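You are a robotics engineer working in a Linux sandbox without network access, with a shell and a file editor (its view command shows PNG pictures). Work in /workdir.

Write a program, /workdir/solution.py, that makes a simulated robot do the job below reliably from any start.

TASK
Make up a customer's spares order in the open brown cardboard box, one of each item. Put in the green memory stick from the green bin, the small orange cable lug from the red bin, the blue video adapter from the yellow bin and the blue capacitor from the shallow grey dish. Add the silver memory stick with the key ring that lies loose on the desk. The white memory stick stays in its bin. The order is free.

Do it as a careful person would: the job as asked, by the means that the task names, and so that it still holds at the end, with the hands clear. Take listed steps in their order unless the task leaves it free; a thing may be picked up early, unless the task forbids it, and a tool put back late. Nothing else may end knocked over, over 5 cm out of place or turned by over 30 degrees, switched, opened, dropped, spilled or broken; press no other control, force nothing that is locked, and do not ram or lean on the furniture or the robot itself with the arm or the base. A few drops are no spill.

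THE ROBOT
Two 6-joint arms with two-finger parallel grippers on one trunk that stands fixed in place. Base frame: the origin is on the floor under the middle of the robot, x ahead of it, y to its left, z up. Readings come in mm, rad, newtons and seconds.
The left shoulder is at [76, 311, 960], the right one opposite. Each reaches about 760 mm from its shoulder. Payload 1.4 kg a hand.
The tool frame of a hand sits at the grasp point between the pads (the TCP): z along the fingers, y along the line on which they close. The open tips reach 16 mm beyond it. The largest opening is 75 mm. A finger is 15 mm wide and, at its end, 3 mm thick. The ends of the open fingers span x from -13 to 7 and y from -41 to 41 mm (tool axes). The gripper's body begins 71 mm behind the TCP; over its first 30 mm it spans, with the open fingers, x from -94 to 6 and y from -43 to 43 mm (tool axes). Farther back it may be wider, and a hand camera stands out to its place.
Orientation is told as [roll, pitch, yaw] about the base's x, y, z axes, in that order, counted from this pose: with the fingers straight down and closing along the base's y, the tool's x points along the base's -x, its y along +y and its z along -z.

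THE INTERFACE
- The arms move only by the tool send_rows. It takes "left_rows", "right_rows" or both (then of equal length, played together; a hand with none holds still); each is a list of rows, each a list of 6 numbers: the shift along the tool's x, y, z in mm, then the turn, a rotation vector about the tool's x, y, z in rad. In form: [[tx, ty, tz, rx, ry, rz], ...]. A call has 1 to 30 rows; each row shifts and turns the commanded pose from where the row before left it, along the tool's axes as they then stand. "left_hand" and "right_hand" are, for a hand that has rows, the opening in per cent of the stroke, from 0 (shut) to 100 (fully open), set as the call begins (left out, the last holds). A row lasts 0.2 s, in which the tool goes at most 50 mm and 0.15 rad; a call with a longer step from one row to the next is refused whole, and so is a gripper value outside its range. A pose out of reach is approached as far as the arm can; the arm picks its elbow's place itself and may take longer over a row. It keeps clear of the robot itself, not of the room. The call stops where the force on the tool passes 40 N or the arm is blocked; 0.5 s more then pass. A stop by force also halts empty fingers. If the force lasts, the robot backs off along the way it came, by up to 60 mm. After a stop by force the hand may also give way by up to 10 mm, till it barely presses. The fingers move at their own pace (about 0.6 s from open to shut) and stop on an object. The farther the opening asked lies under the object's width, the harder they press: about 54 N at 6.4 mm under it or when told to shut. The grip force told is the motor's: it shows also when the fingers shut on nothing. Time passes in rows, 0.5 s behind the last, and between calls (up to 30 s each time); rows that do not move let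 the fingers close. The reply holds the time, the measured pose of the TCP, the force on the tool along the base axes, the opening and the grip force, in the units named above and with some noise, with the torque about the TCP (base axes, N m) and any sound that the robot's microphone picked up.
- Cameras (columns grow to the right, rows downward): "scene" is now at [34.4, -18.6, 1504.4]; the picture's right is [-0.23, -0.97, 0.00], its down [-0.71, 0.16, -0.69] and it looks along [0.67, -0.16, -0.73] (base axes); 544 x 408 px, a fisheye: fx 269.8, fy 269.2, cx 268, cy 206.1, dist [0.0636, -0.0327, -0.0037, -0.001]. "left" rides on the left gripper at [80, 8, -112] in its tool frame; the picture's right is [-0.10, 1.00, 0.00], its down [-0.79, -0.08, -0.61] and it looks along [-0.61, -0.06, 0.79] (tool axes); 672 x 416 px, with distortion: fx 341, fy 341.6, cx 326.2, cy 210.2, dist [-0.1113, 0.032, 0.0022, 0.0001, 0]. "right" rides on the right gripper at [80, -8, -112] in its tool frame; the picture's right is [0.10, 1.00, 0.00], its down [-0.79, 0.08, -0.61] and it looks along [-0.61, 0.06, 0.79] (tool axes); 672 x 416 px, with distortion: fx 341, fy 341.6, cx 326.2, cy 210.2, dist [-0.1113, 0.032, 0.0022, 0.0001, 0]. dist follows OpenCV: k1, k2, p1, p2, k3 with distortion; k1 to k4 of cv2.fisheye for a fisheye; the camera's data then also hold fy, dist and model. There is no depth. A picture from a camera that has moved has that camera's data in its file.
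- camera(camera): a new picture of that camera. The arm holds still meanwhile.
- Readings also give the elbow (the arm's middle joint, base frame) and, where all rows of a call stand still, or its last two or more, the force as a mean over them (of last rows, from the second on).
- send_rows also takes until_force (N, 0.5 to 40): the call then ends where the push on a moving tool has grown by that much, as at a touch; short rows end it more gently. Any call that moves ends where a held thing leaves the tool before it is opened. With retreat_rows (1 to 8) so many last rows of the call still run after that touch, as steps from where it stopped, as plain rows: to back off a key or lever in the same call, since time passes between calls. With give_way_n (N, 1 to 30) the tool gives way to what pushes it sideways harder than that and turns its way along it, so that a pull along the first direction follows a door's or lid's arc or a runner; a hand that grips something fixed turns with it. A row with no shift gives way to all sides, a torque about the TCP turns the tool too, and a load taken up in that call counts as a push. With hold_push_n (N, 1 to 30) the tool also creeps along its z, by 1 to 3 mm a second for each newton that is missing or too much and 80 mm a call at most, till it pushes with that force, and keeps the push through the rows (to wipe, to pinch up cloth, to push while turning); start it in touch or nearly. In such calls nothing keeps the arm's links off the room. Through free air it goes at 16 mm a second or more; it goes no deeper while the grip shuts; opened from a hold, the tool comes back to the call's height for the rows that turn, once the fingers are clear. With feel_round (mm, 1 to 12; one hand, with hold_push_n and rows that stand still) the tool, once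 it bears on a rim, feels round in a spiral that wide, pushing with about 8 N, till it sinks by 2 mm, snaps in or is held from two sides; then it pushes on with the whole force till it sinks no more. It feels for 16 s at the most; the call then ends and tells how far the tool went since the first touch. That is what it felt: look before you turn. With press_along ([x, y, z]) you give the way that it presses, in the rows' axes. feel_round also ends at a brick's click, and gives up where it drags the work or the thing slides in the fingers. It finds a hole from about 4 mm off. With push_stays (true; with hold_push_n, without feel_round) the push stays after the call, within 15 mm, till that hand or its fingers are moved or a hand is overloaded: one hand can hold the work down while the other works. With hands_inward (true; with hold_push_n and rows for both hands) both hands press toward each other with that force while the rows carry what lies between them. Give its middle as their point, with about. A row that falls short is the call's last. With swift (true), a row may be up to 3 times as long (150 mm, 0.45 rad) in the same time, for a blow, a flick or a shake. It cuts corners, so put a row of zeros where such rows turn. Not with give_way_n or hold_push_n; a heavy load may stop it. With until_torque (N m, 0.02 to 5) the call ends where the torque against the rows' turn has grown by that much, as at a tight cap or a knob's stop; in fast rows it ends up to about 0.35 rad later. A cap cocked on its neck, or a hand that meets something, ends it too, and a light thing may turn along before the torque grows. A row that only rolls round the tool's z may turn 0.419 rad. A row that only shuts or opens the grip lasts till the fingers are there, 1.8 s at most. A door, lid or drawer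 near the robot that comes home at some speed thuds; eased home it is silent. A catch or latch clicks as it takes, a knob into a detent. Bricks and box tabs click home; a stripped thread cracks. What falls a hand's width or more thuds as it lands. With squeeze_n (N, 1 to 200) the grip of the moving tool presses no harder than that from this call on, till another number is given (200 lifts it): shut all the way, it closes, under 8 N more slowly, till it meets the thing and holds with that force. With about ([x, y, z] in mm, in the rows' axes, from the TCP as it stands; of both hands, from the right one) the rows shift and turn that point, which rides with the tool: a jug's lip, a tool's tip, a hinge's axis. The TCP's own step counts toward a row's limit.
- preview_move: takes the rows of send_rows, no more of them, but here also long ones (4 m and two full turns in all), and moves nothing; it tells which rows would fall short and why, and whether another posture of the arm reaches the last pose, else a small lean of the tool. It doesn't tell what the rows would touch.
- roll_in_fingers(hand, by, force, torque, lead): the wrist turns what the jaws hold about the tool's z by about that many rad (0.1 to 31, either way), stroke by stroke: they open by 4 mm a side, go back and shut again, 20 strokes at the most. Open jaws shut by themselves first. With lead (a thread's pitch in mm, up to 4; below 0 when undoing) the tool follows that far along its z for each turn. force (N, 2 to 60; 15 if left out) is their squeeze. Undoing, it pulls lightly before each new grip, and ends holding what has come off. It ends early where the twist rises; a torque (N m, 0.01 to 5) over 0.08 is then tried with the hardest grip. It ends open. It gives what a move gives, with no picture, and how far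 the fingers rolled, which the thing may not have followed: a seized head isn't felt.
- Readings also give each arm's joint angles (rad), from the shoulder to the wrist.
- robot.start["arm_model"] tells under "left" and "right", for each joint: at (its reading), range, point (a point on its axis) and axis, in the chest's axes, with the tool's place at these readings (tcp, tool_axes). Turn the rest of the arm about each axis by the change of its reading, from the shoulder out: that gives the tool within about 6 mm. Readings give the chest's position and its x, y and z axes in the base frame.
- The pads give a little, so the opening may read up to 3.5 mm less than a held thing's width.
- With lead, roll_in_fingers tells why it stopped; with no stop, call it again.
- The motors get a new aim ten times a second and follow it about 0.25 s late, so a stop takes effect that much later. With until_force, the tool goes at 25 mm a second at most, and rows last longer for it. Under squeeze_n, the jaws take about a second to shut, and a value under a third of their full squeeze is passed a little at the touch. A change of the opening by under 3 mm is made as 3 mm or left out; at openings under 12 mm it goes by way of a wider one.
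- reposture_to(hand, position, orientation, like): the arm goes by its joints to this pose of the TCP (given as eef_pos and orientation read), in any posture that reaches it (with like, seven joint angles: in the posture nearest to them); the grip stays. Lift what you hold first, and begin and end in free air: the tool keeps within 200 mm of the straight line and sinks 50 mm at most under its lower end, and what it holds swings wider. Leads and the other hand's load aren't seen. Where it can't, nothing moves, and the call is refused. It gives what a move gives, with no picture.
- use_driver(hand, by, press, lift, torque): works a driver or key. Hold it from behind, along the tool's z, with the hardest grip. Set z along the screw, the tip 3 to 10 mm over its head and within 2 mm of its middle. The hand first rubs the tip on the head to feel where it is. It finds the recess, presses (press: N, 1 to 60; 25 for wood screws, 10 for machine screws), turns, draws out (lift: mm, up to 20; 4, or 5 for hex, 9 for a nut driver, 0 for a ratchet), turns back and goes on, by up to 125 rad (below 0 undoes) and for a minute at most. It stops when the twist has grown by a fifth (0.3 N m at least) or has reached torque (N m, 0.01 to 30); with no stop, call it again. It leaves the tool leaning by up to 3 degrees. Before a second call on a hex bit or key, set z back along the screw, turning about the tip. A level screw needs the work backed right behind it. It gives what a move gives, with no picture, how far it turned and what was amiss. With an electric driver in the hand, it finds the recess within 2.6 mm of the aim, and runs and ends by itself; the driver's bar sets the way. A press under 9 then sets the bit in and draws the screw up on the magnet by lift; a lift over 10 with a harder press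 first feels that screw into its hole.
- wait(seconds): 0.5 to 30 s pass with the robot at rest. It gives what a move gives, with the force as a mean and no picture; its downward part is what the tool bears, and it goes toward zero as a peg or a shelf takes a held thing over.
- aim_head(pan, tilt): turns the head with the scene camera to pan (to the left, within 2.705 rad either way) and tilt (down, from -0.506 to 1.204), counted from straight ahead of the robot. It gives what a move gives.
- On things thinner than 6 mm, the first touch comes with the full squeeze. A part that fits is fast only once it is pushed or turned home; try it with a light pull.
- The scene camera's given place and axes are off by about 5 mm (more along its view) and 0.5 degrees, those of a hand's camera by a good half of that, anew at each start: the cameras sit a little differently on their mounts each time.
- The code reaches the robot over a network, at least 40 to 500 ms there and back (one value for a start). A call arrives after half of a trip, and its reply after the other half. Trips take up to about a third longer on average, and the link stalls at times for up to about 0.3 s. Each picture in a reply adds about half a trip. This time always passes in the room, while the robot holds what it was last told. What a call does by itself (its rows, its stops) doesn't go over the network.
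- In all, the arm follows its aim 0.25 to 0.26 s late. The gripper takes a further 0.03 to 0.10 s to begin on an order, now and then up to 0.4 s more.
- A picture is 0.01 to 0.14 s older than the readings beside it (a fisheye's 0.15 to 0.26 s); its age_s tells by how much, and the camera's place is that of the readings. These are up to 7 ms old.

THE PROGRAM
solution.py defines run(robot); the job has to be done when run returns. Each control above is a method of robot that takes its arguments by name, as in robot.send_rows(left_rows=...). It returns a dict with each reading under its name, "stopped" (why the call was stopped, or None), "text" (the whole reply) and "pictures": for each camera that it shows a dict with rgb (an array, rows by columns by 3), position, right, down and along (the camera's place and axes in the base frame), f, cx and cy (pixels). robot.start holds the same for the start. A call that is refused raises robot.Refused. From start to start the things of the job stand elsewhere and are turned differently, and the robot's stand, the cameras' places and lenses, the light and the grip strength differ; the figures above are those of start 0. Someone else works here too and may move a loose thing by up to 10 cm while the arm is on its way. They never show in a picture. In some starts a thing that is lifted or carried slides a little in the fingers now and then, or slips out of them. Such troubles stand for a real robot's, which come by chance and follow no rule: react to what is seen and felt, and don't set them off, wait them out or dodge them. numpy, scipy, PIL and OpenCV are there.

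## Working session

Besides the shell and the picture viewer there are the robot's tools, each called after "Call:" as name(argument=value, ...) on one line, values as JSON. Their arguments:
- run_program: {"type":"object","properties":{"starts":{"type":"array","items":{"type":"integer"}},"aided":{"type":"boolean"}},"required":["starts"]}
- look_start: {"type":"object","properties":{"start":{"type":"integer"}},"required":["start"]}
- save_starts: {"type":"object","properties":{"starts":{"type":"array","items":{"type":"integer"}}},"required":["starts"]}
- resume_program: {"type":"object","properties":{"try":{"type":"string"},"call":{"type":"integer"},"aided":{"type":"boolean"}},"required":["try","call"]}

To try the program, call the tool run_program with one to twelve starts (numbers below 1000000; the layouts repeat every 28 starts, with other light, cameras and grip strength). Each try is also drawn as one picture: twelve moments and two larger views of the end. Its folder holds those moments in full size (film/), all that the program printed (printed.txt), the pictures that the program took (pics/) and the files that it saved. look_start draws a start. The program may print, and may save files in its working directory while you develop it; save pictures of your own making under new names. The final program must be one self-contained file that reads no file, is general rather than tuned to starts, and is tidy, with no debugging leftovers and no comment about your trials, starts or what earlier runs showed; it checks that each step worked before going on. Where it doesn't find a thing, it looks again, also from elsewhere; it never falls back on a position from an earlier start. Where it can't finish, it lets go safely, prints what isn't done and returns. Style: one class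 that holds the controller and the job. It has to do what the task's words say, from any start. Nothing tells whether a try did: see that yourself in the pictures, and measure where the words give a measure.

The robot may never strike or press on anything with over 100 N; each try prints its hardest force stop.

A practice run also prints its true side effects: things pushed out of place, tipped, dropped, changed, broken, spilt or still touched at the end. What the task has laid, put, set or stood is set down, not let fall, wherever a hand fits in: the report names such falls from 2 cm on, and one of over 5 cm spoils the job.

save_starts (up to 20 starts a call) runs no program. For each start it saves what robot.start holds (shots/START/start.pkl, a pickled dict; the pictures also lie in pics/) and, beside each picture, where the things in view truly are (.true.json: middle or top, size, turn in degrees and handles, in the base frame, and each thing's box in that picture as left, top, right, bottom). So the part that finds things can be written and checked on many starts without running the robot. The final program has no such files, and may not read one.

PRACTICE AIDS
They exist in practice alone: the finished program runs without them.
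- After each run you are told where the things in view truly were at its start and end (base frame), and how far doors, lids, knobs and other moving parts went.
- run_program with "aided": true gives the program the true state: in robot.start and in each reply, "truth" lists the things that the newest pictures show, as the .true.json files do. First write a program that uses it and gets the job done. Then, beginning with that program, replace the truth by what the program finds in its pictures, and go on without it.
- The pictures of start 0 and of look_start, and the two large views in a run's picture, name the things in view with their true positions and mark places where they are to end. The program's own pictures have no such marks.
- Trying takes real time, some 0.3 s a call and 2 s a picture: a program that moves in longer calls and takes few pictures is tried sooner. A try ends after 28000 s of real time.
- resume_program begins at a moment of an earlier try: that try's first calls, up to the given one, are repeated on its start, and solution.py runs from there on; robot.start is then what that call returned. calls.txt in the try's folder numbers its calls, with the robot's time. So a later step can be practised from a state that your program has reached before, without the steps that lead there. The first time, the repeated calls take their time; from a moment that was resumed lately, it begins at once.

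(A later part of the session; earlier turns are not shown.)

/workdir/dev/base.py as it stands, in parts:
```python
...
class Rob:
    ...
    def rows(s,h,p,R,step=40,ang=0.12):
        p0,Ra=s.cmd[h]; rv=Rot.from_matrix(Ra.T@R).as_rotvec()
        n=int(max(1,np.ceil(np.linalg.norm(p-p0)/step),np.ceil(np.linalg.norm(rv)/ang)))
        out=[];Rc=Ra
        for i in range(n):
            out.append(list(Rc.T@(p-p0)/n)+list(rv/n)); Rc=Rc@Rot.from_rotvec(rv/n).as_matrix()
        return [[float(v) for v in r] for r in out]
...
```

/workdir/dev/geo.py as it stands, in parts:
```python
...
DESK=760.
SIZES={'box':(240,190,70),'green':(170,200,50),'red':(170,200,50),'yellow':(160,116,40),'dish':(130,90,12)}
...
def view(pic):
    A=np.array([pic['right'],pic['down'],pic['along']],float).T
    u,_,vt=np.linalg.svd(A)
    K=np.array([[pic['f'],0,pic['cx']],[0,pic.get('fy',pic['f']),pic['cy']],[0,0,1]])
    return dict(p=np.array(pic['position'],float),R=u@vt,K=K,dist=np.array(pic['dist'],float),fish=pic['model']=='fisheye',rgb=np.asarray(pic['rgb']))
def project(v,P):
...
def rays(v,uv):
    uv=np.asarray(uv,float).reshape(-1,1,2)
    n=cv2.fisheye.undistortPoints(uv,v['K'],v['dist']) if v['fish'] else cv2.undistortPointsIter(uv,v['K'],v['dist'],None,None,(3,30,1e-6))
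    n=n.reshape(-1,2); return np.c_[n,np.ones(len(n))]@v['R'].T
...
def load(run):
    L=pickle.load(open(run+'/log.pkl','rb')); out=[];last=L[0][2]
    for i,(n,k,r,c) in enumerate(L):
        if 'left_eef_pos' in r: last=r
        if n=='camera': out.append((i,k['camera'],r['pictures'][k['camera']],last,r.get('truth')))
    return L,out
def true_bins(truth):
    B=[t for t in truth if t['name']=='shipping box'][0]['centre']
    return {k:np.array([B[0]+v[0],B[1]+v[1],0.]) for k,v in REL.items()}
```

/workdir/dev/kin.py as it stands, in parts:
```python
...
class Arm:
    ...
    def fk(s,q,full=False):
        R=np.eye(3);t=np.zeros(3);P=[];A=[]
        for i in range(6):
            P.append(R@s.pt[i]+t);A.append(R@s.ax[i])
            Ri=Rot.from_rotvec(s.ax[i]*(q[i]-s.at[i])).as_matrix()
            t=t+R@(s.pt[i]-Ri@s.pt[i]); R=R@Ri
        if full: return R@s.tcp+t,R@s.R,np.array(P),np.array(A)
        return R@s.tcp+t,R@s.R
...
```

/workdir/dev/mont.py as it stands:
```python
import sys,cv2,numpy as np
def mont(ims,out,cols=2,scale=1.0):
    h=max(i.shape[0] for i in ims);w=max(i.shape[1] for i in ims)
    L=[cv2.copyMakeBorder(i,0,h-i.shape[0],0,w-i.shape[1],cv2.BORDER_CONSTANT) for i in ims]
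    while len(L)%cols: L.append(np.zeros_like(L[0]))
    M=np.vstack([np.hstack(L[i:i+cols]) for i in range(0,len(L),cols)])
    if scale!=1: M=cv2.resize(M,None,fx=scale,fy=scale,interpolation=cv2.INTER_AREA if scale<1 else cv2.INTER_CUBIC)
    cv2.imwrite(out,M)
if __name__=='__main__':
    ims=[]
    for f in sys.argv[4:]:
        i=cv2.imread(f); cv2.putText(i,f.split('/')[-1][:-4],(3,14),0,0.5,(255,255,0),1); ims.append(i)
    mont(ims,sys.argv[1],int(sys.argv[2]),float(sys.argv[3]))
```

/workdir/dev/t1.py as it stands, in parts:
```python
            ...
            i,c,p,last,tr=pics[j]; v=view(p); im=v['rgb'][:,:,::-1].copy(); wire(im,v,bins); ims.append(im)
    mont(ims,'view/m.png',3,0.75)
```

```bash
cd /workdir; cat > dev/t3.py <<'E'
from geo import *
from mont import mont
L,pics=load('runs/005_start20')
ims=[]
for j in (12,13):
    im=pics[j][2]['rgb'][130:,40:630,::-1]
    im=np.uint8(255*(im/255.)**0.6)
    im=cv2.resize(im,None,fx=2.4,fy=2.4,interpolation=cv2.INTER_CUBIC)
    for x in range(50,630,50): cv2.putText(im,str(x),(int((x-40)*2.4)-12,12),0,0.4,(255,255,255)); cv2.line(im,(int((x-40)*2.4),14),(int((x-40)*2.4),22),(255,255,255))
    ims.append(im); print(pics[j][1],pics[j][3]['left_finger_gap'])
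mont(ims,'view/m.png',1)
E
python3 dev/t3.py; ls runs/005_start20/film; python3 -c "
import cv2;print(cv2.imread('runs/005_start20/film.png').shape)"
```

```text
left 75.0
left 45.0
00_0s.png
01_5s.png
02_10s.png
03_15s.png
04_21s.png
05_26s.png
06_26s.png
07_33s.png
08_38s.png
09_44s.png
10_50s.png
11_52s.png
(1000, 1280, 3)
```

View /workdir/view/m.png

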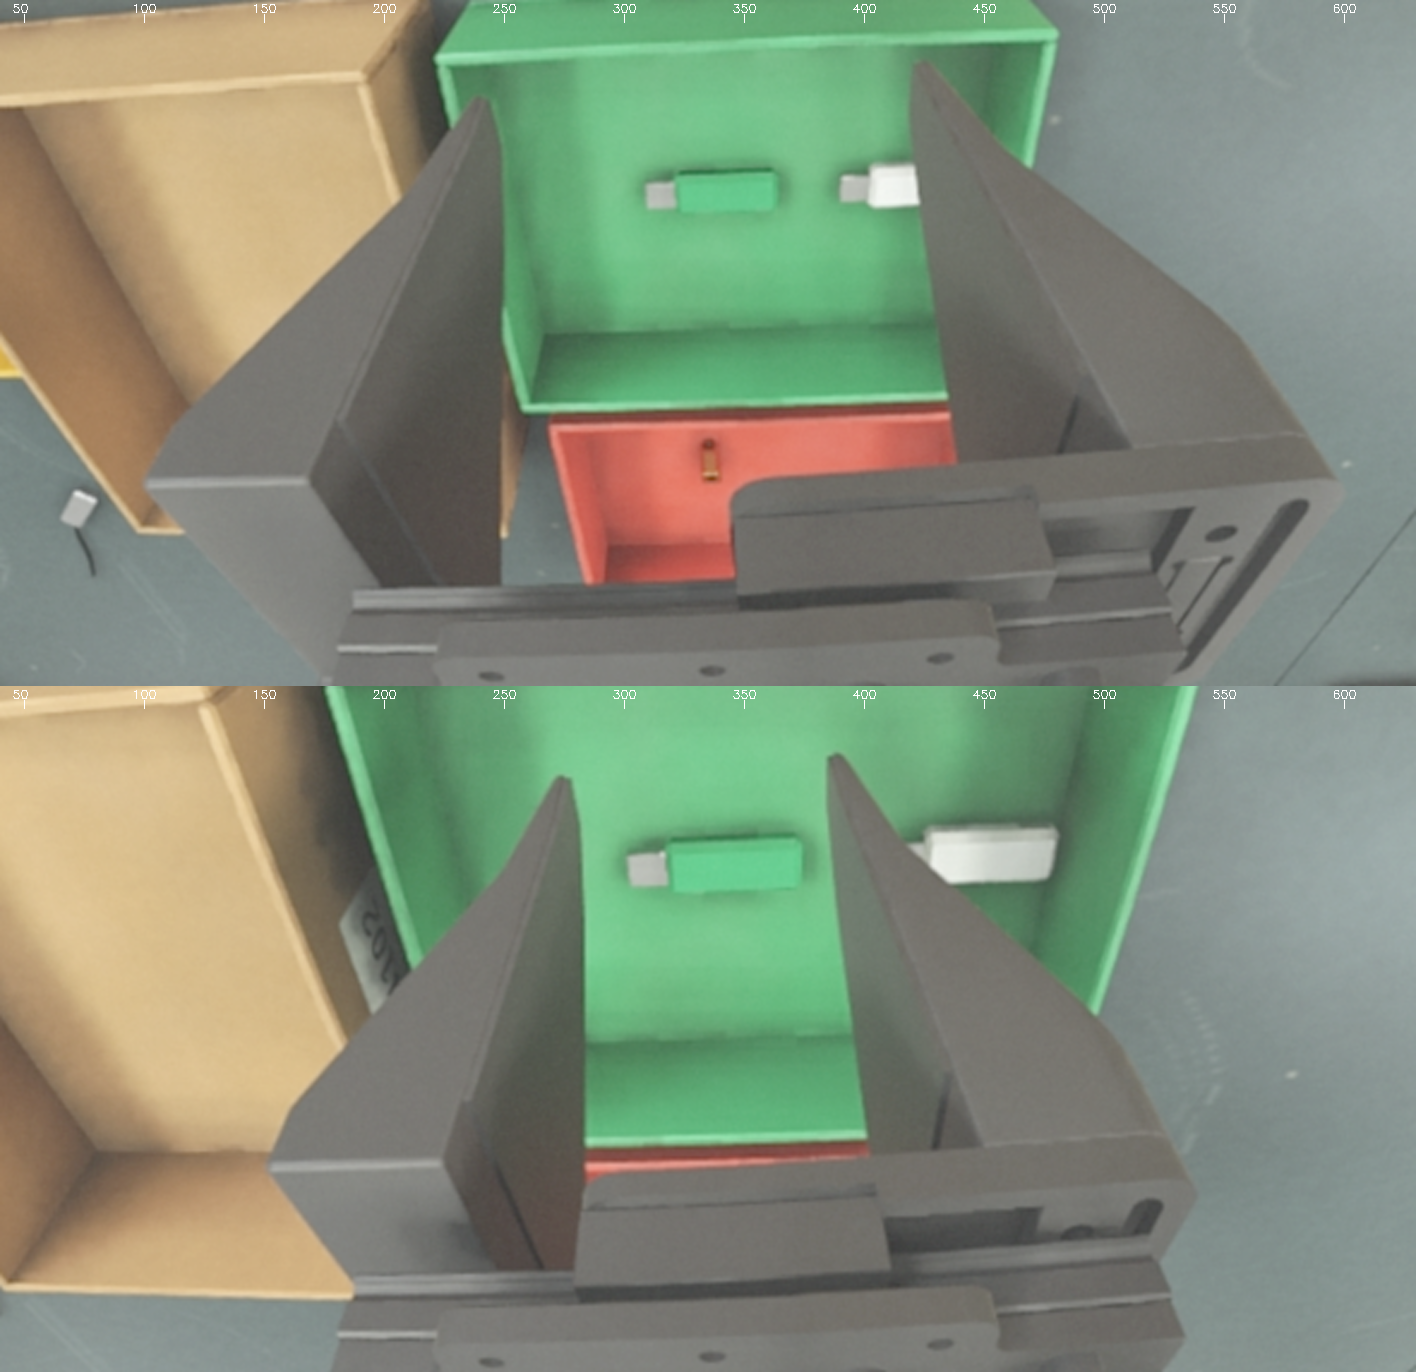

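View /workdir/runs/005_start20/film.png

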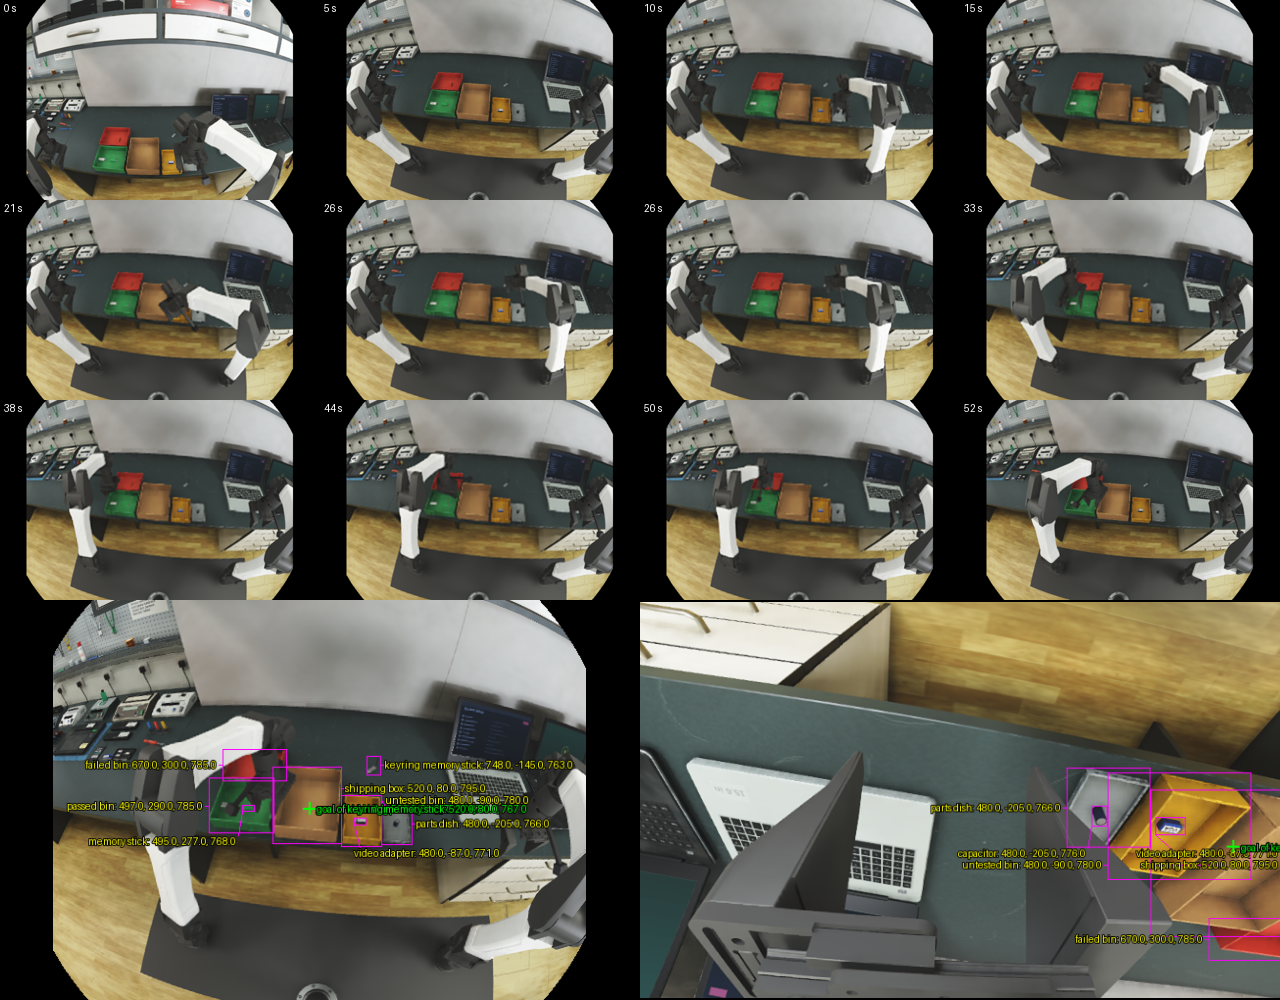

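```bash
cd /workdir; cat > dev/t4.py <<'E'
from geo import *
L,pics=load('runs/005_start20')
R0=np.diag([-1.,1,-1])
i,c,p,last,tr=pics[12]; v=view(p)
Rt=Rot.from_euler('xyz',last['left_orientation']).as_matrix()@R0; pt=np.array(last['left_eef_pos'])
v['p']=Rt.T@(v['p']-pt); v['R']=Rt.T@v['R']; print(v['p'],v['R'].round(3))
pairs={'Ltip':((484,98),(565,90),1),'Lknee_in':((501,150),(582,140),1),'Lknee_out':((405,197),(505,182),1),'Lout2':((175,427),(292,422),1),'Lbase_out':((146,483),(270,480),1),'Lbase_in':((308,481),(445,476),1),
'Rtip':((922,62),(836,67),-1),'Rknee':((1000,160),(900,164),-1),'Rout2':((1240,335),(1110,344),-1),'Rbase':((1340,483),(1196,500),-1),'car':((735,495),(585,504),-1)}
for k,(a,b,sg) in pairs.items():
    ra,rb=rays(v,np.array([a,b])/2.4+[40,130])
    t=np.linalg.lstsq(np.c_[ra,-rb],np.array([0,-sg*15.,0]),rcond=None)[0]
    print(k,(v['p']+ra*t[0]).round(1))
for k,uv in {'inner far edge':[(501,150),(502,583)],'inner near':[(488,100),(340,420)]}.items():
    r=rays(v,np.array(uv)/2.4+[40,130]); print(k,(v['p']+r*((-37.5-v['p'][1])/r[:,1])[:,None]).round(1))
for k,uv in {'R inner far edge':[(910,100),(957,462)],'R inner near':[(918,64),(1130,445)]}.items():
    r=rays(v,np.array(uv)/2.4+[40,130]); print(k,(v['p']+r*((37.5-v['p'][1])/r[:,1])[:,None]).round(1))
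E
python3 dev/t4.py
```

```text
[  80.94007701    6.87630254 -112.47413212] [[-0.097 -0.788 -0.607]
 [ 0.995 -0.077 -0.06 ]
 [ 0.001 -0.61   0.792]]
Ltip [  8.6 -37.2  14.5]
Lknee_in [  0.8 -34.8   8.9]
Lknee_out [ 13.8 -40.4 -20.9]
Lout2 [  9.7 -60.4 -56.8]
Lbase_out [ 10.  -59.9 -64.5]
Lbase_in [ 11.  -39.7 -65.4]
Rtip [ 9.5 40.9 12.7]
Rknee [  7.4  46.5 -14.4]
Rout2 [  9.6  62.1 -53.1]
Rbase [  5.7  65.1 -69.9]
car [  8.7   4.6 -67.6]
inner far edge [[ -4.3 -37.5  16.6]
 [-50.2 -37.5 -45.8]]
inner near [[  6.6 -37.5  17.2]
 [ 12.9 -37.5 -59.2]]
R inner far edge [[  6.3  37.5   5.8]
 [-29.7  37.5 -40.6]]
R inner near [[ 15.1  37.5   2.4]
 [ 22.2  37.5 -74.1]]
```

```bash
cd /workdir; cat > dev/fit.py <<'E'
from geo import *
from scipy.ndimage import map_coordinates, uniform_filter1d, gaussian_filter1d
R0=np.diag([-1.,1,-1])
def hsv_of(rgb,blur=0.8):
    return cv2.split(cv2.cvtColor(cv2.GaussianBlur(rgb.astype(np.float32)/255,(0,0),blur),cv2.COLOR_RGB2HSV))
def ramp(x,a,b): return np.clip((x-a)/(b-a),0,1)
def bin_colours(rgb):
    h,s,v=hsv_of(rgb); hr=(h+180)%360-180
    lit=ramp(v,0.06,0.14)
    return {'green':ramp(h,85,105)*ramp(h,172,158)*ramp(s,0.28,0.4)*lit,
            'red':ramp(hr,-25,-12)*ramp(hr,19,13)*ramp(s,0.35,0.5)*lit,
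            'yellow':ramp(h,18,24)*ramp(h,62,54)*ramp(s,0.6,0.7)*lit,
            'box':ramp(h,13,19)*ramp(h,48,42)*ramp(s,0.26,0.36)*ramp(s,0.73,0.63)*lit,
            'dish':ramp(s,0.22,0.14)*ramp(v,0.28,0.42)}
def turn(a): return np.array([[np.cos(a),-np.sin(a),0],[np.sin(a),np.cos(a),0],[0,0,1]])
def to_world(b,P): return P@turn(b[2]).T+[b[0],b[1],DESK]
def to_bin(b,P): return (P-[b[0],b[1],DESK])@turn(b[2])
def gripper_mask(shape,tool_view,gap,grow=9):
    m=np.zeros(shape,np.uint8); g=gap/2
    parts=[[(x,s*(g+y),z) for x,y,z in pts] for s in(1,-1) for pts in (
        [(8,0,16),(8,3,16),(-4,0,16),(10,0,-18),(10,8,-18),(-30,0,-18)],
        [(10,0,-18),(10,8,-18),(-30,0,-18),(10,25,-55),(10,26,-70),(10,0,-70),(-70,0,-70),(-70,25,-70),(10,25,-100)])]
    parts.append([(x,y,z) for x in(8,-90) for y in(-g-26,0,g+26) for z in(-66,-100)])
    for P in parts: cv2.fillConvexPoly(m,cv2.convexHull(np.int32(project(tool_view,P))),1)
    return cv2.dilate(m,cv2.getStructuringElement(cv2.MORPH_ELLIPSE,(2*grow+1,)*2))>0
def blocked(eye,P,bins,skip=None):
    hit=np.zeros(len(P),bool)
    for k,b in bins.items():
        if k==skip: continue
        sx,sy,h=SIZES[k]; o=to_bin(b,eye); d=to_bin(b,P)-o+1e-9
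        t0=(np.array([-sx/2-1,-sy/2-1,0])-o)/d; t1=(np.array([sx/2+1,sy/2+1,h+1])-o)/d
        a=np.minimum(t0,t1).max(1); e=np.maximum(t0,t1).min(1)
        hit|=(a<e)&(a<1)&(e>0)
    return hit
def outline(v,name,bins,step=6.):
    b=bins[name]; sx,sy,h=SIZES[name]; half=np.array([sx,sy,h])/2-BEVEL; mid=np.array([0,0,h/2])
    eye=to_bin(b,v['p'])-mid; P=[];T=[]
    for a in range(3):
        i,j=(a+1)%3,(a+2)%3
        for si in(-1,1):
            for sj in(-1,1):
                if (si*eye[i]>half[i])==(sj*eye[j]>half[j]): continue
                t=np.arange(-half[a]+4,half[a]-3.9,step); Q=np.zeros((len(t),3))
                Q[:,a],Q[:,i],Q[:,j]=t,si*half[i],sj*half[j]
                P.append(Q+mid); T.append(np.tile(np.eye(3)[a],(len(t),1)))
    P,T=np.vstack(P),np.vstack(T); W=to_world(b,P)
    c=(W-v['p'])@v['R']
    ok=(c[:,2]>0.45*np.linalg.norm(c,axis=1))&~blocked(v['p'],W,bins,name)
    P,T,W=P[ok],T[ok],W[ok]
    uv=project(v,W); t=project(v,to_world(b,P+T))-uv
    n=t[:,::-1]*[1,-1]/(np.linalg.norm(t,axis=1)[:,None]+1e-9)
    inward=project(v,to_world(b,P+0.01*(mid-P)))-uv
    n*=-np.sign((n*inward).sum(1))[:,None]
    return P,uv,n
BEVEL=0.4
def moved(v,x,pivot):
    Q=Rot.from_rotvec(x[3:6]).as_matrix()
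    return dict(v,p=pivot+x[:3]+Q@(v['p']-pivot),R=Q@v['R'])
def find_edges(maps,name,uv,n,reach,hidden,sharp):
    w=max(3,int(0.6*reach)); t=np.arange(-reach-w,reach+w+1.)
    xy=uv[:,None]+t[None,:,None]*n[:,None]; at=[xy[...,1],xy[...,0]]
    gone=map_coordinates(hidden,at,order=0,cval=1)>0
    m=np.where(gone,0,map_coordinates(maps[name],at,order=1)-0.5)
    c=np.cumsum(m,1); k=np.arange(w+1,len(t)-w)
    inner=(c[:,k-1]-c[:,k-1-w])/w*2; outer=(c[:,k]-c[:,k+w])/w*2
    score=np.minimum(inner,outer)*0.5+(inner+outer)*0.25
    best=np.argmax(score*(1-0.3*(t[k]/reach)**2),1); rows=np.arange(len(uv))
    weight=ramp(score[rows,best],0.3,0.8)*(best>0)*(best<len(k)-1); at_=k[best]
    weight*=~(gone[rows,at_-2]|gone[rows,at_+2]); off=t[at_]
    if sharp:
        prof=np.stack([map_coordinates(maps['rgb'][...,i],at,order=1) for i in range(3)],-1)
        g=np.linalg.norm(np.gradient(prof,axis=1),axis=2)
        win=np.clip(at_[:,None]+np.arange(-2,3),0,len(t)-1); gw=g[rows[:,None],win]**3+1e-12
        off=(gw*t[win]).sum(1)/gw.sum(1)
    return off,weight
def fit(v,bins,pivot,cam_sd,bin_sd,hidden,reaches,dbg=None):
    maps=bin_colours(v['rgb']); maps['rgb']=cv2.GaussianBlur(v['rgb'].astype(np.float32),(0,0),0.7)
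    names=list(bins); sd=np.r_[cam_sd,np.tile(bin_sd,len(names))]; x=np.zeros(len(sd)); hidden=hidden.astype(np.uint8)
    def state(x): return moved(v,x,pivot),{k:bins[k]+x[6+3*i:9+3*i] for i,k in enumerate(names)}
    for reach in reaches:
        w,bs=state(x); obs=[]
        for k in names:
            P,uv,n=outline(w,k,bs)
            if len(P):
                off,wt=find_edges(maps,k,uv,n,reach,hidden,reach<=6); ok=wt>0
                obs.append((k,P[ok],uv[ok]+off[ok,None]*n[ok],n[ok],wt[ok]))
        def res(x):
            w,bs=state(x)
            return np.concatenate([((project(w,to_world(bs[k],P))-uv)*n).sum(1) for k,P,uv,n,_ in obs])
        if not obs: return w,bs,x,np.diag(sd**2),0,0
        wt=np.concatenate([o[4] for o in obs]); r0=res(x)
        J=np.array([(res(x+1e-3*sd*e)-r0)*1e3 for e in np.eye(len(x))]).T
        u0=x/sd; u=u0.copy()
        for scale in np.geomspace(reach,max(0.7,reach/8),8):
            r=r0+J@(u-u0); W=wt/(1+(r/scale)**2)**2/(3*scale)**2
            H=J.T@(W[:,None]*J)+np.eye(len(x)); u=u-np.linalg.solve(H,J.T@(W*r)+u)
        x=u*sd
    r=res(x); good=np.abs(r)<1.5
    if dbg is not None: dbg.update(obs=obs,r=r)
    return (*state(x),x,np.linalg.inv(H)*np.outer(sd,sd),int(good.sum()),np.sqrt(np.mean(r[good]**2)) if good.any() else 0)
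def tool_pose(last,h): return np.array(last[h+'_eef_pos'],float),Rot.from_euler('xyz',last[h+'_orientation']).as_matrix()@R0
def in_tool(v,p,R): return dict(v,p=R.T@(v['p']-p),R=R.T@v['R'])
E
cat > dev/t5.py <<'E'
from fit import *
from mont import mont
import sys,time
np.set_printoptions(precision=1,suppress=True,linewidth=150)
ims=[];out={}
for s in (1,5,7,15,20,22):
    L,pics=load(f'runs/005_start{s}'); bins=true_bins(pics[0][4]); print('start',s)
    for j,(i,c,p,last,tr) in enumerate(pics):
        v=view(p); dbg={}
        if c=='scene':
            w,bs,x,C,n,rms=fit(v,bins,v['p'],[5,5,7,.01,.01,.01],[.1,.1,.001],np.zeros(v['rgb'].shape[:2],bool),[8,5,4,3],dbg)
        else:
            pt,Rt=tool_pose(last,c); hid=gripper_mask(v['rgb'].shape[:2],in_tool(v,pt,Rt),last[c+'_finger_gap'])
            w,bs,x,C,n,rms=fit(v,bins,pt,[12,12,12,.07,.07,.07],[.3,.3,.003],hid,[50,40,25,15,9,5,4],dbg)
            out[s,j]=(c,x[:6],C[:6,:6],last,n)
        sd=np.sqrt(np.diag(C))
        if s in (15,20): print(j,c,x[:3],np.degrees(x[3:6]),'sd',sd[:3],np.degrees(sd[3:6]),n,len(dbg['r']),'%.2f'%rms)
        im=v['rgb'][:,:,::-1].copy()
        if c!='scene': im[hid]=im[hid]//2+[60,0,0]
        for k in bs:
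            for q in outline(w,k,bs)[1]: cv2.circle(im,tuple(np.int32(q*8)),8,(255,0,255),-1,cv2.LINE_AA,3)
        if s==15 and j in (0,2,6,9,11,15): ims.append(im)
mont(ims,'view/m.png',3,0.75); pickle.dump(out,open('view/fits.pkl','wb'))
E
time python3 dev/t5.py
```

```text
start 1
start 5
start 7
start 15
0 scene [-0.7 -1.7 -0.3] [ 0.2  0.1 -0.3] sd [3.3 3.5 3.3] [0.2 0.3 0.2] 488 490 0.37
1 right [ 0.5 -2.4  1.6] [-1.7  1.3 -6.1] sd [1.  1.  0.9] [0.2 0.3 0.2] 174 176 0.21
2 right [-0.5 -0.9  2.3] [-1.8  1.5 -5.9] sd [0.6 0.6 0.8] [0.2 0.3 0.1] 128 130 0.23
3 right [-0.2 -0.8  1.5] [-1.6  1.5 -5.8] sd [0.6 0.5 0.8] [0.3 0.4 0.2] 95 101 0.22
4 right [ 3.7 -4.2  0.4] [-2.1  0.9 -6. ] sd [0.7 0.9 0.6] [0.2 0.2 0.1] 226 230 0.28
5 right [-3.2 -7.2  1. ] [-2.   1.6 -5.5] sd [3.6 1.4 1.5] [0.6 1.4 0.6] 96 99 0.31
6 right [-3.5 -9.6  1.7] [-2.   1.  -5.9] sd [2.8 0.9 1. ] [0.6 1.5 0.6] 90 97 0.35
7 right [-1.4 -4.8  1.4] [-2.   1.2 -5.8] sd [1.2 0.5 1.1] [0.2 0.5 0.1] 188 200 0.24
8 right [-2.4 -7.7 -2.2] [-1.2  1.4 -5.9] sd [0.9 0.6 1.4] [0.2 0.5 0.1] 176 188 0.35
9 right [-1.7 -8.2 -1.3] [-1.3  1.6 -6. ] sd [0.5 0.5 0.7] [0.1 0.3 0.1] 154 154 0.28
10 right [-3.1 -1.8 -1.7] [ 0.2  2.3 -5.9] sd [1.3 0.5 0.7] [0.2 0.3 0.2] 170 172 0.25
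11 right [-3.4 -2.4 -3.5] [ 1.8  2.7 -5.4] sd [1.3 0.4 0.6] [0.2 0.4 0.2] 150 150 0.46
12 left [ 0.5  3.2 -1.5] [-3.5  3.4 -7.4] sd [1.1 0.8 1.2] [0.1 0.4 0.1] 205 209 0.31
13 left [-0.5  3.3 -2.3] [-3.1  3.1 -7.2] sd [0.8 0.7 0.6] [0.2 0.5 0.1] 141 143 0.32
14 left [-5.  -7.3  0.4] [-2.2 -0.2 -2.4] sd [5.3 3.5 4. ] [1.5 1.7 2. ] 49 57 0.49
15 left [-8.8 -0.9 -2. ] [-1.9  4.2 -7.2] sd [1.  0.8 1. ] [0.3 0.3 0.2] 99 105 0.21
16 left [ -1.2   3.2 -10.4] [ 0.4  4.  -7.9] sd [0.7 0.5 0.3] [0.1 0.2 0.2] 136 137 0.27
17 left [ -4.3   4.3 -11.9] [ 1.5  3.6 -7.5] sd [1.6 1.2 0.7] [0.2 0.2 0.7] 99 105 0.48
18 left [-2.5 10.2 -3.3] [-0.9  3.7 -6.7] sd [0.7 0.9 1.6] [0.2 0.3 0.2] 154 183 0.77
start 20
0 scene [ 3.2  1.8 -7.4] [-0.1  0.2  0.1] sd [3.2 3.6 3.2] [0.2 0.3 0.2] 451 465 0.43
1 right [ 2.3  7.5 -4.5] [-0.3 -7.3  3. ] sd [1.  0.7 0.9] [0.2 0.3 0.1] 195 195 0.29
2 right [ 1.5  8.2 -3.6] [-0.4 -7.3  3.2] sd [0.6 0.5 0.6] [0.2 0.3 0.2] 176 176 0.43
3 right [1.8 2.2 8.1] [ 0.1 -2.5  2.8] sd [0.7 0.8 1.5] [0.3 0.7 0.3] 80 93 0.57
4 right [ 0.8 14.5 -4.9] [ 1.3 -6.7  3.2] sd [0.7 0.6 0.7] [0.1 0.3 0.1] 320 330 0.43
5 right [-2.2 13.6  4.7] [ 0.6 -6.1  3.2] sd [2.2 1.7 1.4] [0.8 0.9 0.2] 126 139 0.52
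6 right [-1.8 12.7  3.6] [ 1.3 -5.8  2.9] sd [1.4 0.9 0.7] [0.6 0.8 0.1] 139 155 0.56
7 right [ 1.4 14.8 -2.3] [ 0.9 -6.5  3.3] sd [2.  1.2 1.9] [0.5 0.9 0.2] 149 150 0.22
8 right [-2.8 20.1  2.4] [ 1.6 -7.1  2.6] sd [0.6 0.7 0.9] [0.2 0.3 0.1] 201 204 0.34
9 right [-4.3 19.7  5.1] [ 1.1 -6.9  2.6] sd [0.7 0.6 1.9] [0.2 0.5 0.2] 153 182 0.46
10 right [2.9 1.2 6.4] [ 4.8 -2.  -2.3] sd [10.4  4.4  7.8] [1.1 1.8 1. ] 24 30 0.76
11 right [-4.4  7.7  8.3] [-1.5 -6.1  1.9] sd [1.9 1.3 2. ] [0.6 1.1 0.4] 86 92 0.59
12 left [ 4.5  0.1 -1.6] [-0.1  3.3  2.6] sd [1.1 1.  1.3] [0.2 0.4 0.2] 160 163 0.29
13 left [ 4.3 -1.9 -2. ] [0.1 3.  2.5] sd [1.  1.  0.7] [0.4 0.6 0.2] 118 120 0.26
14 left [-3.8 -3.7 -5. ] [-1.   3.7  2.5] sd [0.7 1.  0.9] [0.4 0.2 0.2] 125 130 0.34
15 left [ 5.1  7.8 -4.4] [1.4 4.2 2.8] sd [0.7 0.5 0.7] [0.2 0.2 0.2] 111 112 0.35
16 left [ 2.7 -1.  -8.5] [-0.7  3.7  2.1] sd [0.8 0.6 0.3] [0.2 0.2 0.2] 124 124 0.16
17 left [-4.  -0.7 -8.7] [-1.5  3.2  1.6] sd [0.9 0.6 0.3] [0.1 0.2 0.4] 107 109 0.55
18 left [ 1.6  3.5 -2.8] [1.2 4.1 3.4] sd [0.7 0.8 0.6] [0.1 0.2 0.1] 187 244 0.67
start 22
real	0m11.525s
user	0m11.013s
sys	0m0.433s
```

View /workdir/view/m.png

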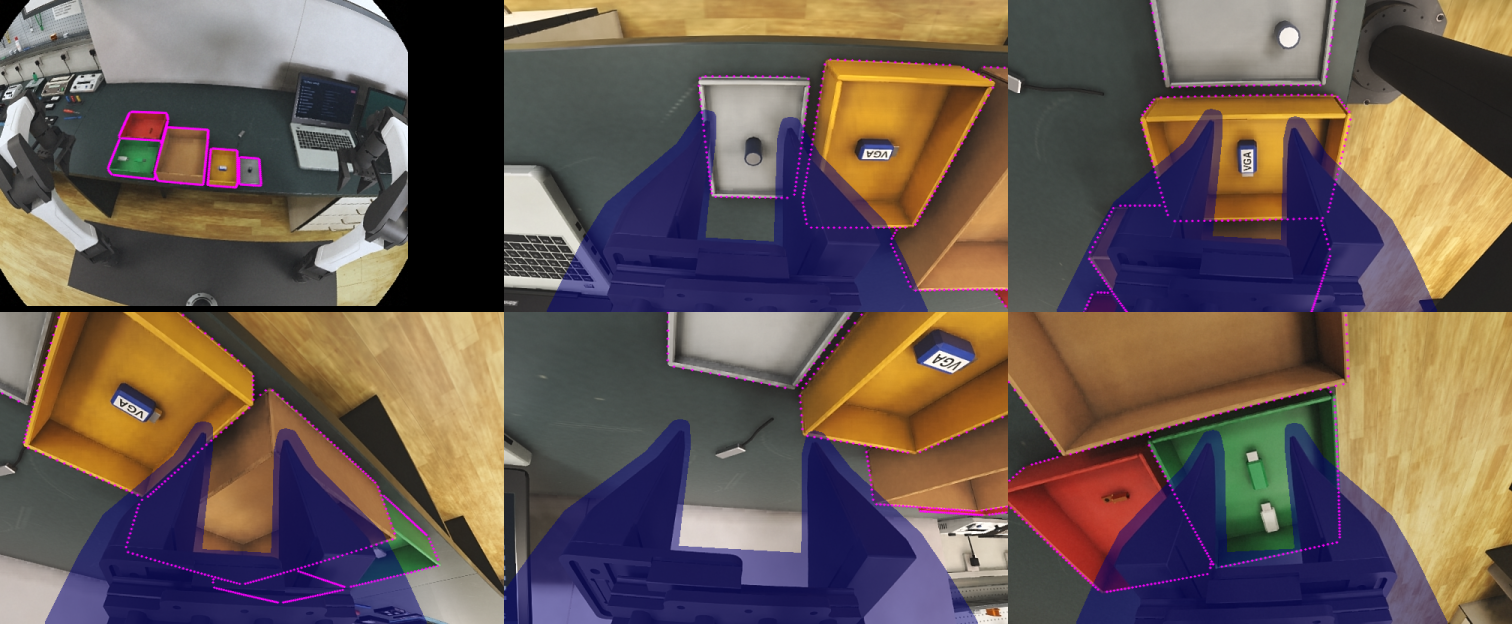

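```bash
cd /workdir; cat > dev/t6.py <<'E'
from fit import *
from kin import Arm
np.set_printoptions(precision=1,suppress=True,linewidth=170)
F=pickle.load(open('view/fits.pkl','rb'))
def basis(A,last,h):
    q=np.array(last[h+'_joint angles'])[[0,1,3,4,5,6]]
    p,R,P,Ax=A.fk(q,True)
    J=np.array([np.r_[np.cross(a,p-c),a] for c,a in zip(P,Ax)]).T
    Z=np.zeros((3,3))
    hor=lambda a,b: np.hypot(*(a-b)[:2])/500
    out=np.cross(Ax[1],[0,0,1.])
    sag=np.c_[J[:,1]*((P[3]-P[1])@out/500),J[:,2]*((P[3]-P[2])@out/250),J[:,3]*((p-P[3])@out/200),J[:,4]*((p-P[3])@Ax[1]/200)]
    return np.c_[J,np.r_[R,Z],np.r_[Z,R],np.r_[np.eye(3),Z],sag],p,R
sd=np.r_[.02,.02,.02,.08,.08,.08,[10]*3,[.04]*3,[5]*3,[.02]*4]
for s in (1,5,7,15,20,22):
    L,pics=load(f'runs/005_start{s}')
    for h in ('right','left'):
        A=Arm(L[0][2]['arm_model'][h]); m=np.zeros(len(sd));P=np.diag(sd**2)
        E=[]
        for j in range(1,19):
            c,x,C,last,n=F[s,j]
            if c!=h or n<90: continue
            B,p,R=basis(A,last,h)
            N=C*1.5+np.diag([1,1,1,.005,.005,.005])**2
            r=x-B@m; S=B@P@B.T+N; d2=r@np.linalg.solve(S,r)
            E.append((j,r,d2,np.linalg.norm(p-last[h+'_eef_pos'])))
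            if d2>40: continue
            K=P@B.T@np.linalg.inv(S); m=m+K@r; P=P-K@B@P
        print(s,h,'dq',np.degrees(m[:6]),'tool',m[6:9],np.degrees(m[9:12]),'base',m[12:15],'sag',np.degrees(m[15:]))
        if s in (5,15,20):
            for j,r,d2,e in E[1:]: print('    ',j,r[:3],np.degrees(r[3:]),'%.0f'%d2,'fk %.1f'%e)
E
python3 dev/t6.py
```

```text
1 right dq [ 0.2 -0.1  0.5 -0.2  0.9  1.8] tool [ 2.2 -1.7 -4.2] [ 0.1 -0.3  0.5] base [ 3.  0. -1.] sag [-0.3  0.3  0.7 -0.2]
1 left dq [ 0.7 -0.4  0.7 -0.3  1.6  0.5] tool [ 3.2  1.4 -1.3] [-0.4 -0.6 -0.2] base [ 1.4 -1.1 -1.6] sag [-0.3  0.2  0.4 -0.3]
5 right dq [ 0.3 -0.1  0.   1.3  0.6 -2.3] tool [-2.1  1.1 -1.5] [-0.3 -0.6 -0.6] base [ 5.   1.8 -1.5] sag [ 0.   0.2  0.9 -0. ]
     2 [0.1 1.5 0.6] [-0.   0.2  0.2] 1 fk 0.2
     4 [ 1.7 -1.6 -1.8] [-0.3  0.  -0.1] 2 fk 0.3
     5 [ 3.6 -2.3  1.7] [-0.7 -0.4  0.2] 1 fk 0.3
     6 [ 0.7 -2.1  1.6] [-0.4 -0.2 -0.1] 3 fk 0.5
     7 [-0.6  0.2 -1.5] [ 0.1 -0.6 -0.1] 1 fk 0.4
     8 [-0.7 -0.8 -0.4] [-0.4  0.1 -0. ] 1 fk 0.5
     9 [ 0.3  0.6 -0.8] [-0.5 -0.1  0. ] 0 fk 0.1
     10 [-0.8  0.5  0.4] [0.2 0.1 0.3] 1 fk 0.4
5 left dq [ 0.6 -0.1  0.3 -0.3  1.5  1.1] tool [ 1.5 -1.6 -2.5] [-0.1 -0.1 -0.2] base [ 0.4  2.  -1.2] sag [-0.2 -0.2  0.4 -0.5]
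     13 [-0.2 -0.4 -0.6] [ 0.1 -0.   0.1] 0 fk 0.3
     14 [-0.3 -1.4  0.3] [ 0.7  0.  -0.3] 1 fk 0.5
     15 [ 2.4 -0.8  1.5] [0.5 0.1 0.2] 3 fk 0.5
     16 [-2.2 -2.  -1. ] [-0.1  0.4 -0.2] 2 fk 0.6
     17 [ 0.2 -0.5 -0.4] [ 0.2 -0.   0.2] 0 fk 0.4
     18 [0.1 0.8 0.1] [ 0.1 -0.1  0. ] 0 fk 0.5
7 right dq [-0.1 -0.5  0.5  0.2 -0.6  3.6] tool [ 3.7  2.3 -6.9] [-0.3 -0.1  0.8] base [ 7.6 -3.2 -1. ] sag [-0.1  0.7  0.4  0.1]
7 left dq [-0.1 -0.5  0.5 -0.8 -1.3 -1.3] tool [ 0.4 -0.9 -2.3] [ 0.2 -0.1  0.3] base [-1.1  0.2 -0.7] sag [-0.   0.1  0.4  0.2]
15 right dq [ 0.  -0.5  0.2  1.2  1.2  4.8] tool [ 0.4  2.2 -2.6] [-0.  -0.1  1.1] base [ 9.  -1.   0.5] sag [0.3 0.9 0.4 0.2]
     2 [-0.8  1.7  0.8] [-0.1  0.2  0.2] 2 fk 0.3
     3 [ 0.1  0.6 -0.4] [0.1 0.1 0.1] 0 fk 0.5
     4 [ 2.6 -1.9 -0.9] [-0.2 -0.  -0.1] 2 fk 0.7
     5 [ 8.8 -6.6 -0.7] [-0.2 -0.7  0.4] 3 fk 0.3
     6 [ 0.6 -2.4 -0.2] [ 0.2 -0.1  0.1] 2 fk 0.7
     7 [ 0.7 -0.4 -0.6] [0.  0.2 0.1] 1 fk 0.6
     8 [-2.6 -2.2 -1.8] [-0.2 -0.2  0.1] 2 fk 0.6
     9 [ 0.1 -0.8 -0.2] [-0.1 -0.3 -0.1] 1 fk 0.5
     10 [ 1.6  1.3 -0. ] [ 0.2 -0.   0.1] 1 fk 0.1
     11 [2.  0.6 1.3] [ 0.1 -0.2 -0. ] 1 fk 0.4
15 left dq [-0.1  0.6  0.1  3.4 -2.7 -5.9] tool [-0.2  2.  -0.3] [ 0.1 -0.6  1.4] base [13.5  4.9 -1.4] sag [-0.2  0.1  0.7 -0.1]
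     13 [-0.1  0.3 -0.2] [ 0.2 -0.2  0.1] 0 fk 0.3
     15 [ 5.4 -1.8  0.2] [1.6 3.3 0.1] 6 fk 0.3
     16 [-0.2 -0.9 -2.7] [ 0.1  0.6 -0.1] 4 fk 0.4
     17 [-1.9  0.2  0.8] [ 0.2 -0.4  0.3] 2 fk 0.5
     18 [-2.7  3.8 -0.8] [ 0.4 -0.3  0.9] 13 fk 0.3
20 right dq [ 0.7 -0.7  0.6 -5.8  2.2 -1.9] tool [-2.3  3.4  2.9] [-0.1 -0.7 -0.6] base [-20.6   4.    1.8] sag [-0.4  0.4  0.8 -0.4]
     2 [-1.8  0.6  0.2] [-0.1 -0.1  0.2] 1 fk 0.6
     4 [ 1.1  2.7 -1. ] [0.5 0.4 0. ] 2 fk 0.6
     5 [-16.8  18.9   5.7] [-2.  -0.3  0.1] 13 fk 0.3
     6 [-2.6  0.9  2.8] [-1.1 -1.  -0.3] 3 fk 0.6
     7 [ 1.2  2.8 -0.2] [-0.8 -0.2  0.2] 4 fk 0.6
     8 [1.1 5.3 0.7] [-0.8 -0.7 -0. ] 9 fk 0.4
     9 [-2.4  0.7  1.2] [-1.2 -0.1  0. ] 11 fk 0.4
20 left dq [ 0.1  1.1  0.2  2.5 -0.2  2.3] tool [-3.8 -2.3 -6.3] [-0.1 -0.5 -0.5] base [14.6  3.7 -2.9] sag [-0.5  0.5  0.2 -0.4]
     13 [ 0.8 -2.2  0.4] [ 0.2 -0.1 -0.1] 1 fk 0.6
     14 [-1.   5.  -1.9] [-2.8  2.2 -0.1] 5 fk 0.4
     15 [ 3.5 -1.2  0.7] [0.9 1.  0.2] 5 fk 0.5
     16 [-1.7 -0.1 -2.2] [ 0.1  0.5 -0.2] 3 fk 0.5
     17 [-5.7  0.   1.6] [-0.3 -0.5 -0.5] 8 fk 0.4
     18 [-1.9  2.5 -0.8] [0.3 1.  0.8] 18 fk 0.2
22 right dq [ 0.7 -0.   0.3 -0.5  2.4  0.1] tool [-3.4  2.   0.4] [-0.4 -0.5 -0.1] base [-1.8  3.1 -2.3] sag [-0.3 -0.1  0.3 -0.1]
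22 left dq [-0.6 -0.3  0.5 -1.7 -2.6 -2.1] tool [ 0.6 -2.9 -9.5] [ 0.3 -1.   0.6] base [-2.4  3.3 -1.5] sag [-0.3  0.3  0.4  0.2]
```

```bash
cd /workdir; cat > dev/t7.py <<'E'
from fit import *
from mont import mont
F=pickle.load(open('view/fits.pkl','rb'))
def ortho(v,c,yaw,z,half,res):
    g=np.arange(-half,half,res); X,Y=np.meshgrid(g,-g)
    P=np.stack([X,Y,0*X],-1)@turn(yaw).T+[c[0],c[1],z]
    uv=project(v,P).astype(np.float32); im=cv2.remap(v['rgb'][:,:,::-1].copy(),uv[...,0],uv[...,1],cv2.INTER_CUBIC)
    im=np.uint8(255*(im/255.)**0.7)
    for t in np.arange(-60,61,10):
        k=int((t+half)/res)
        for a,b in (((k,0),(k,6 if t else 14)),((0,k),(6 if t else 14,k))): cv2.line(im,a,b,(0,255,255))
    return im
ims=[]
for s,j,name,z,half in ((7,10,'keyring',767,65),(7,11,'keyring',767,65),(22,10,'keyring',767,65),(15,10,'keyring',762,65),(7,13,'memory',773,32.5),(7,6,'video',778,32.5),(7,16,'cable',772,32.5),(7,3,'capac',788,32.5)):
    L,pics=load(f'runs/005_start{s}'); i,c,p,last,tr=pics[j]
    t=sorted([t for t in pics[0][4]+tr if t['name'].startswith(name)],key=lambda t:t['centre'][1])[0]
    v=moved(view(p),F[s,j][1],np.array(last[c+'_eef_pos']))
    ims.append(ortho(v,t['centre'],np.radians(t['yaw']) if name=='keyring' else 0,z,half,half/180))
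mont(ims,'view/m.png',4)
E
python3 dev/t7.py
```

```text
(no output)
```

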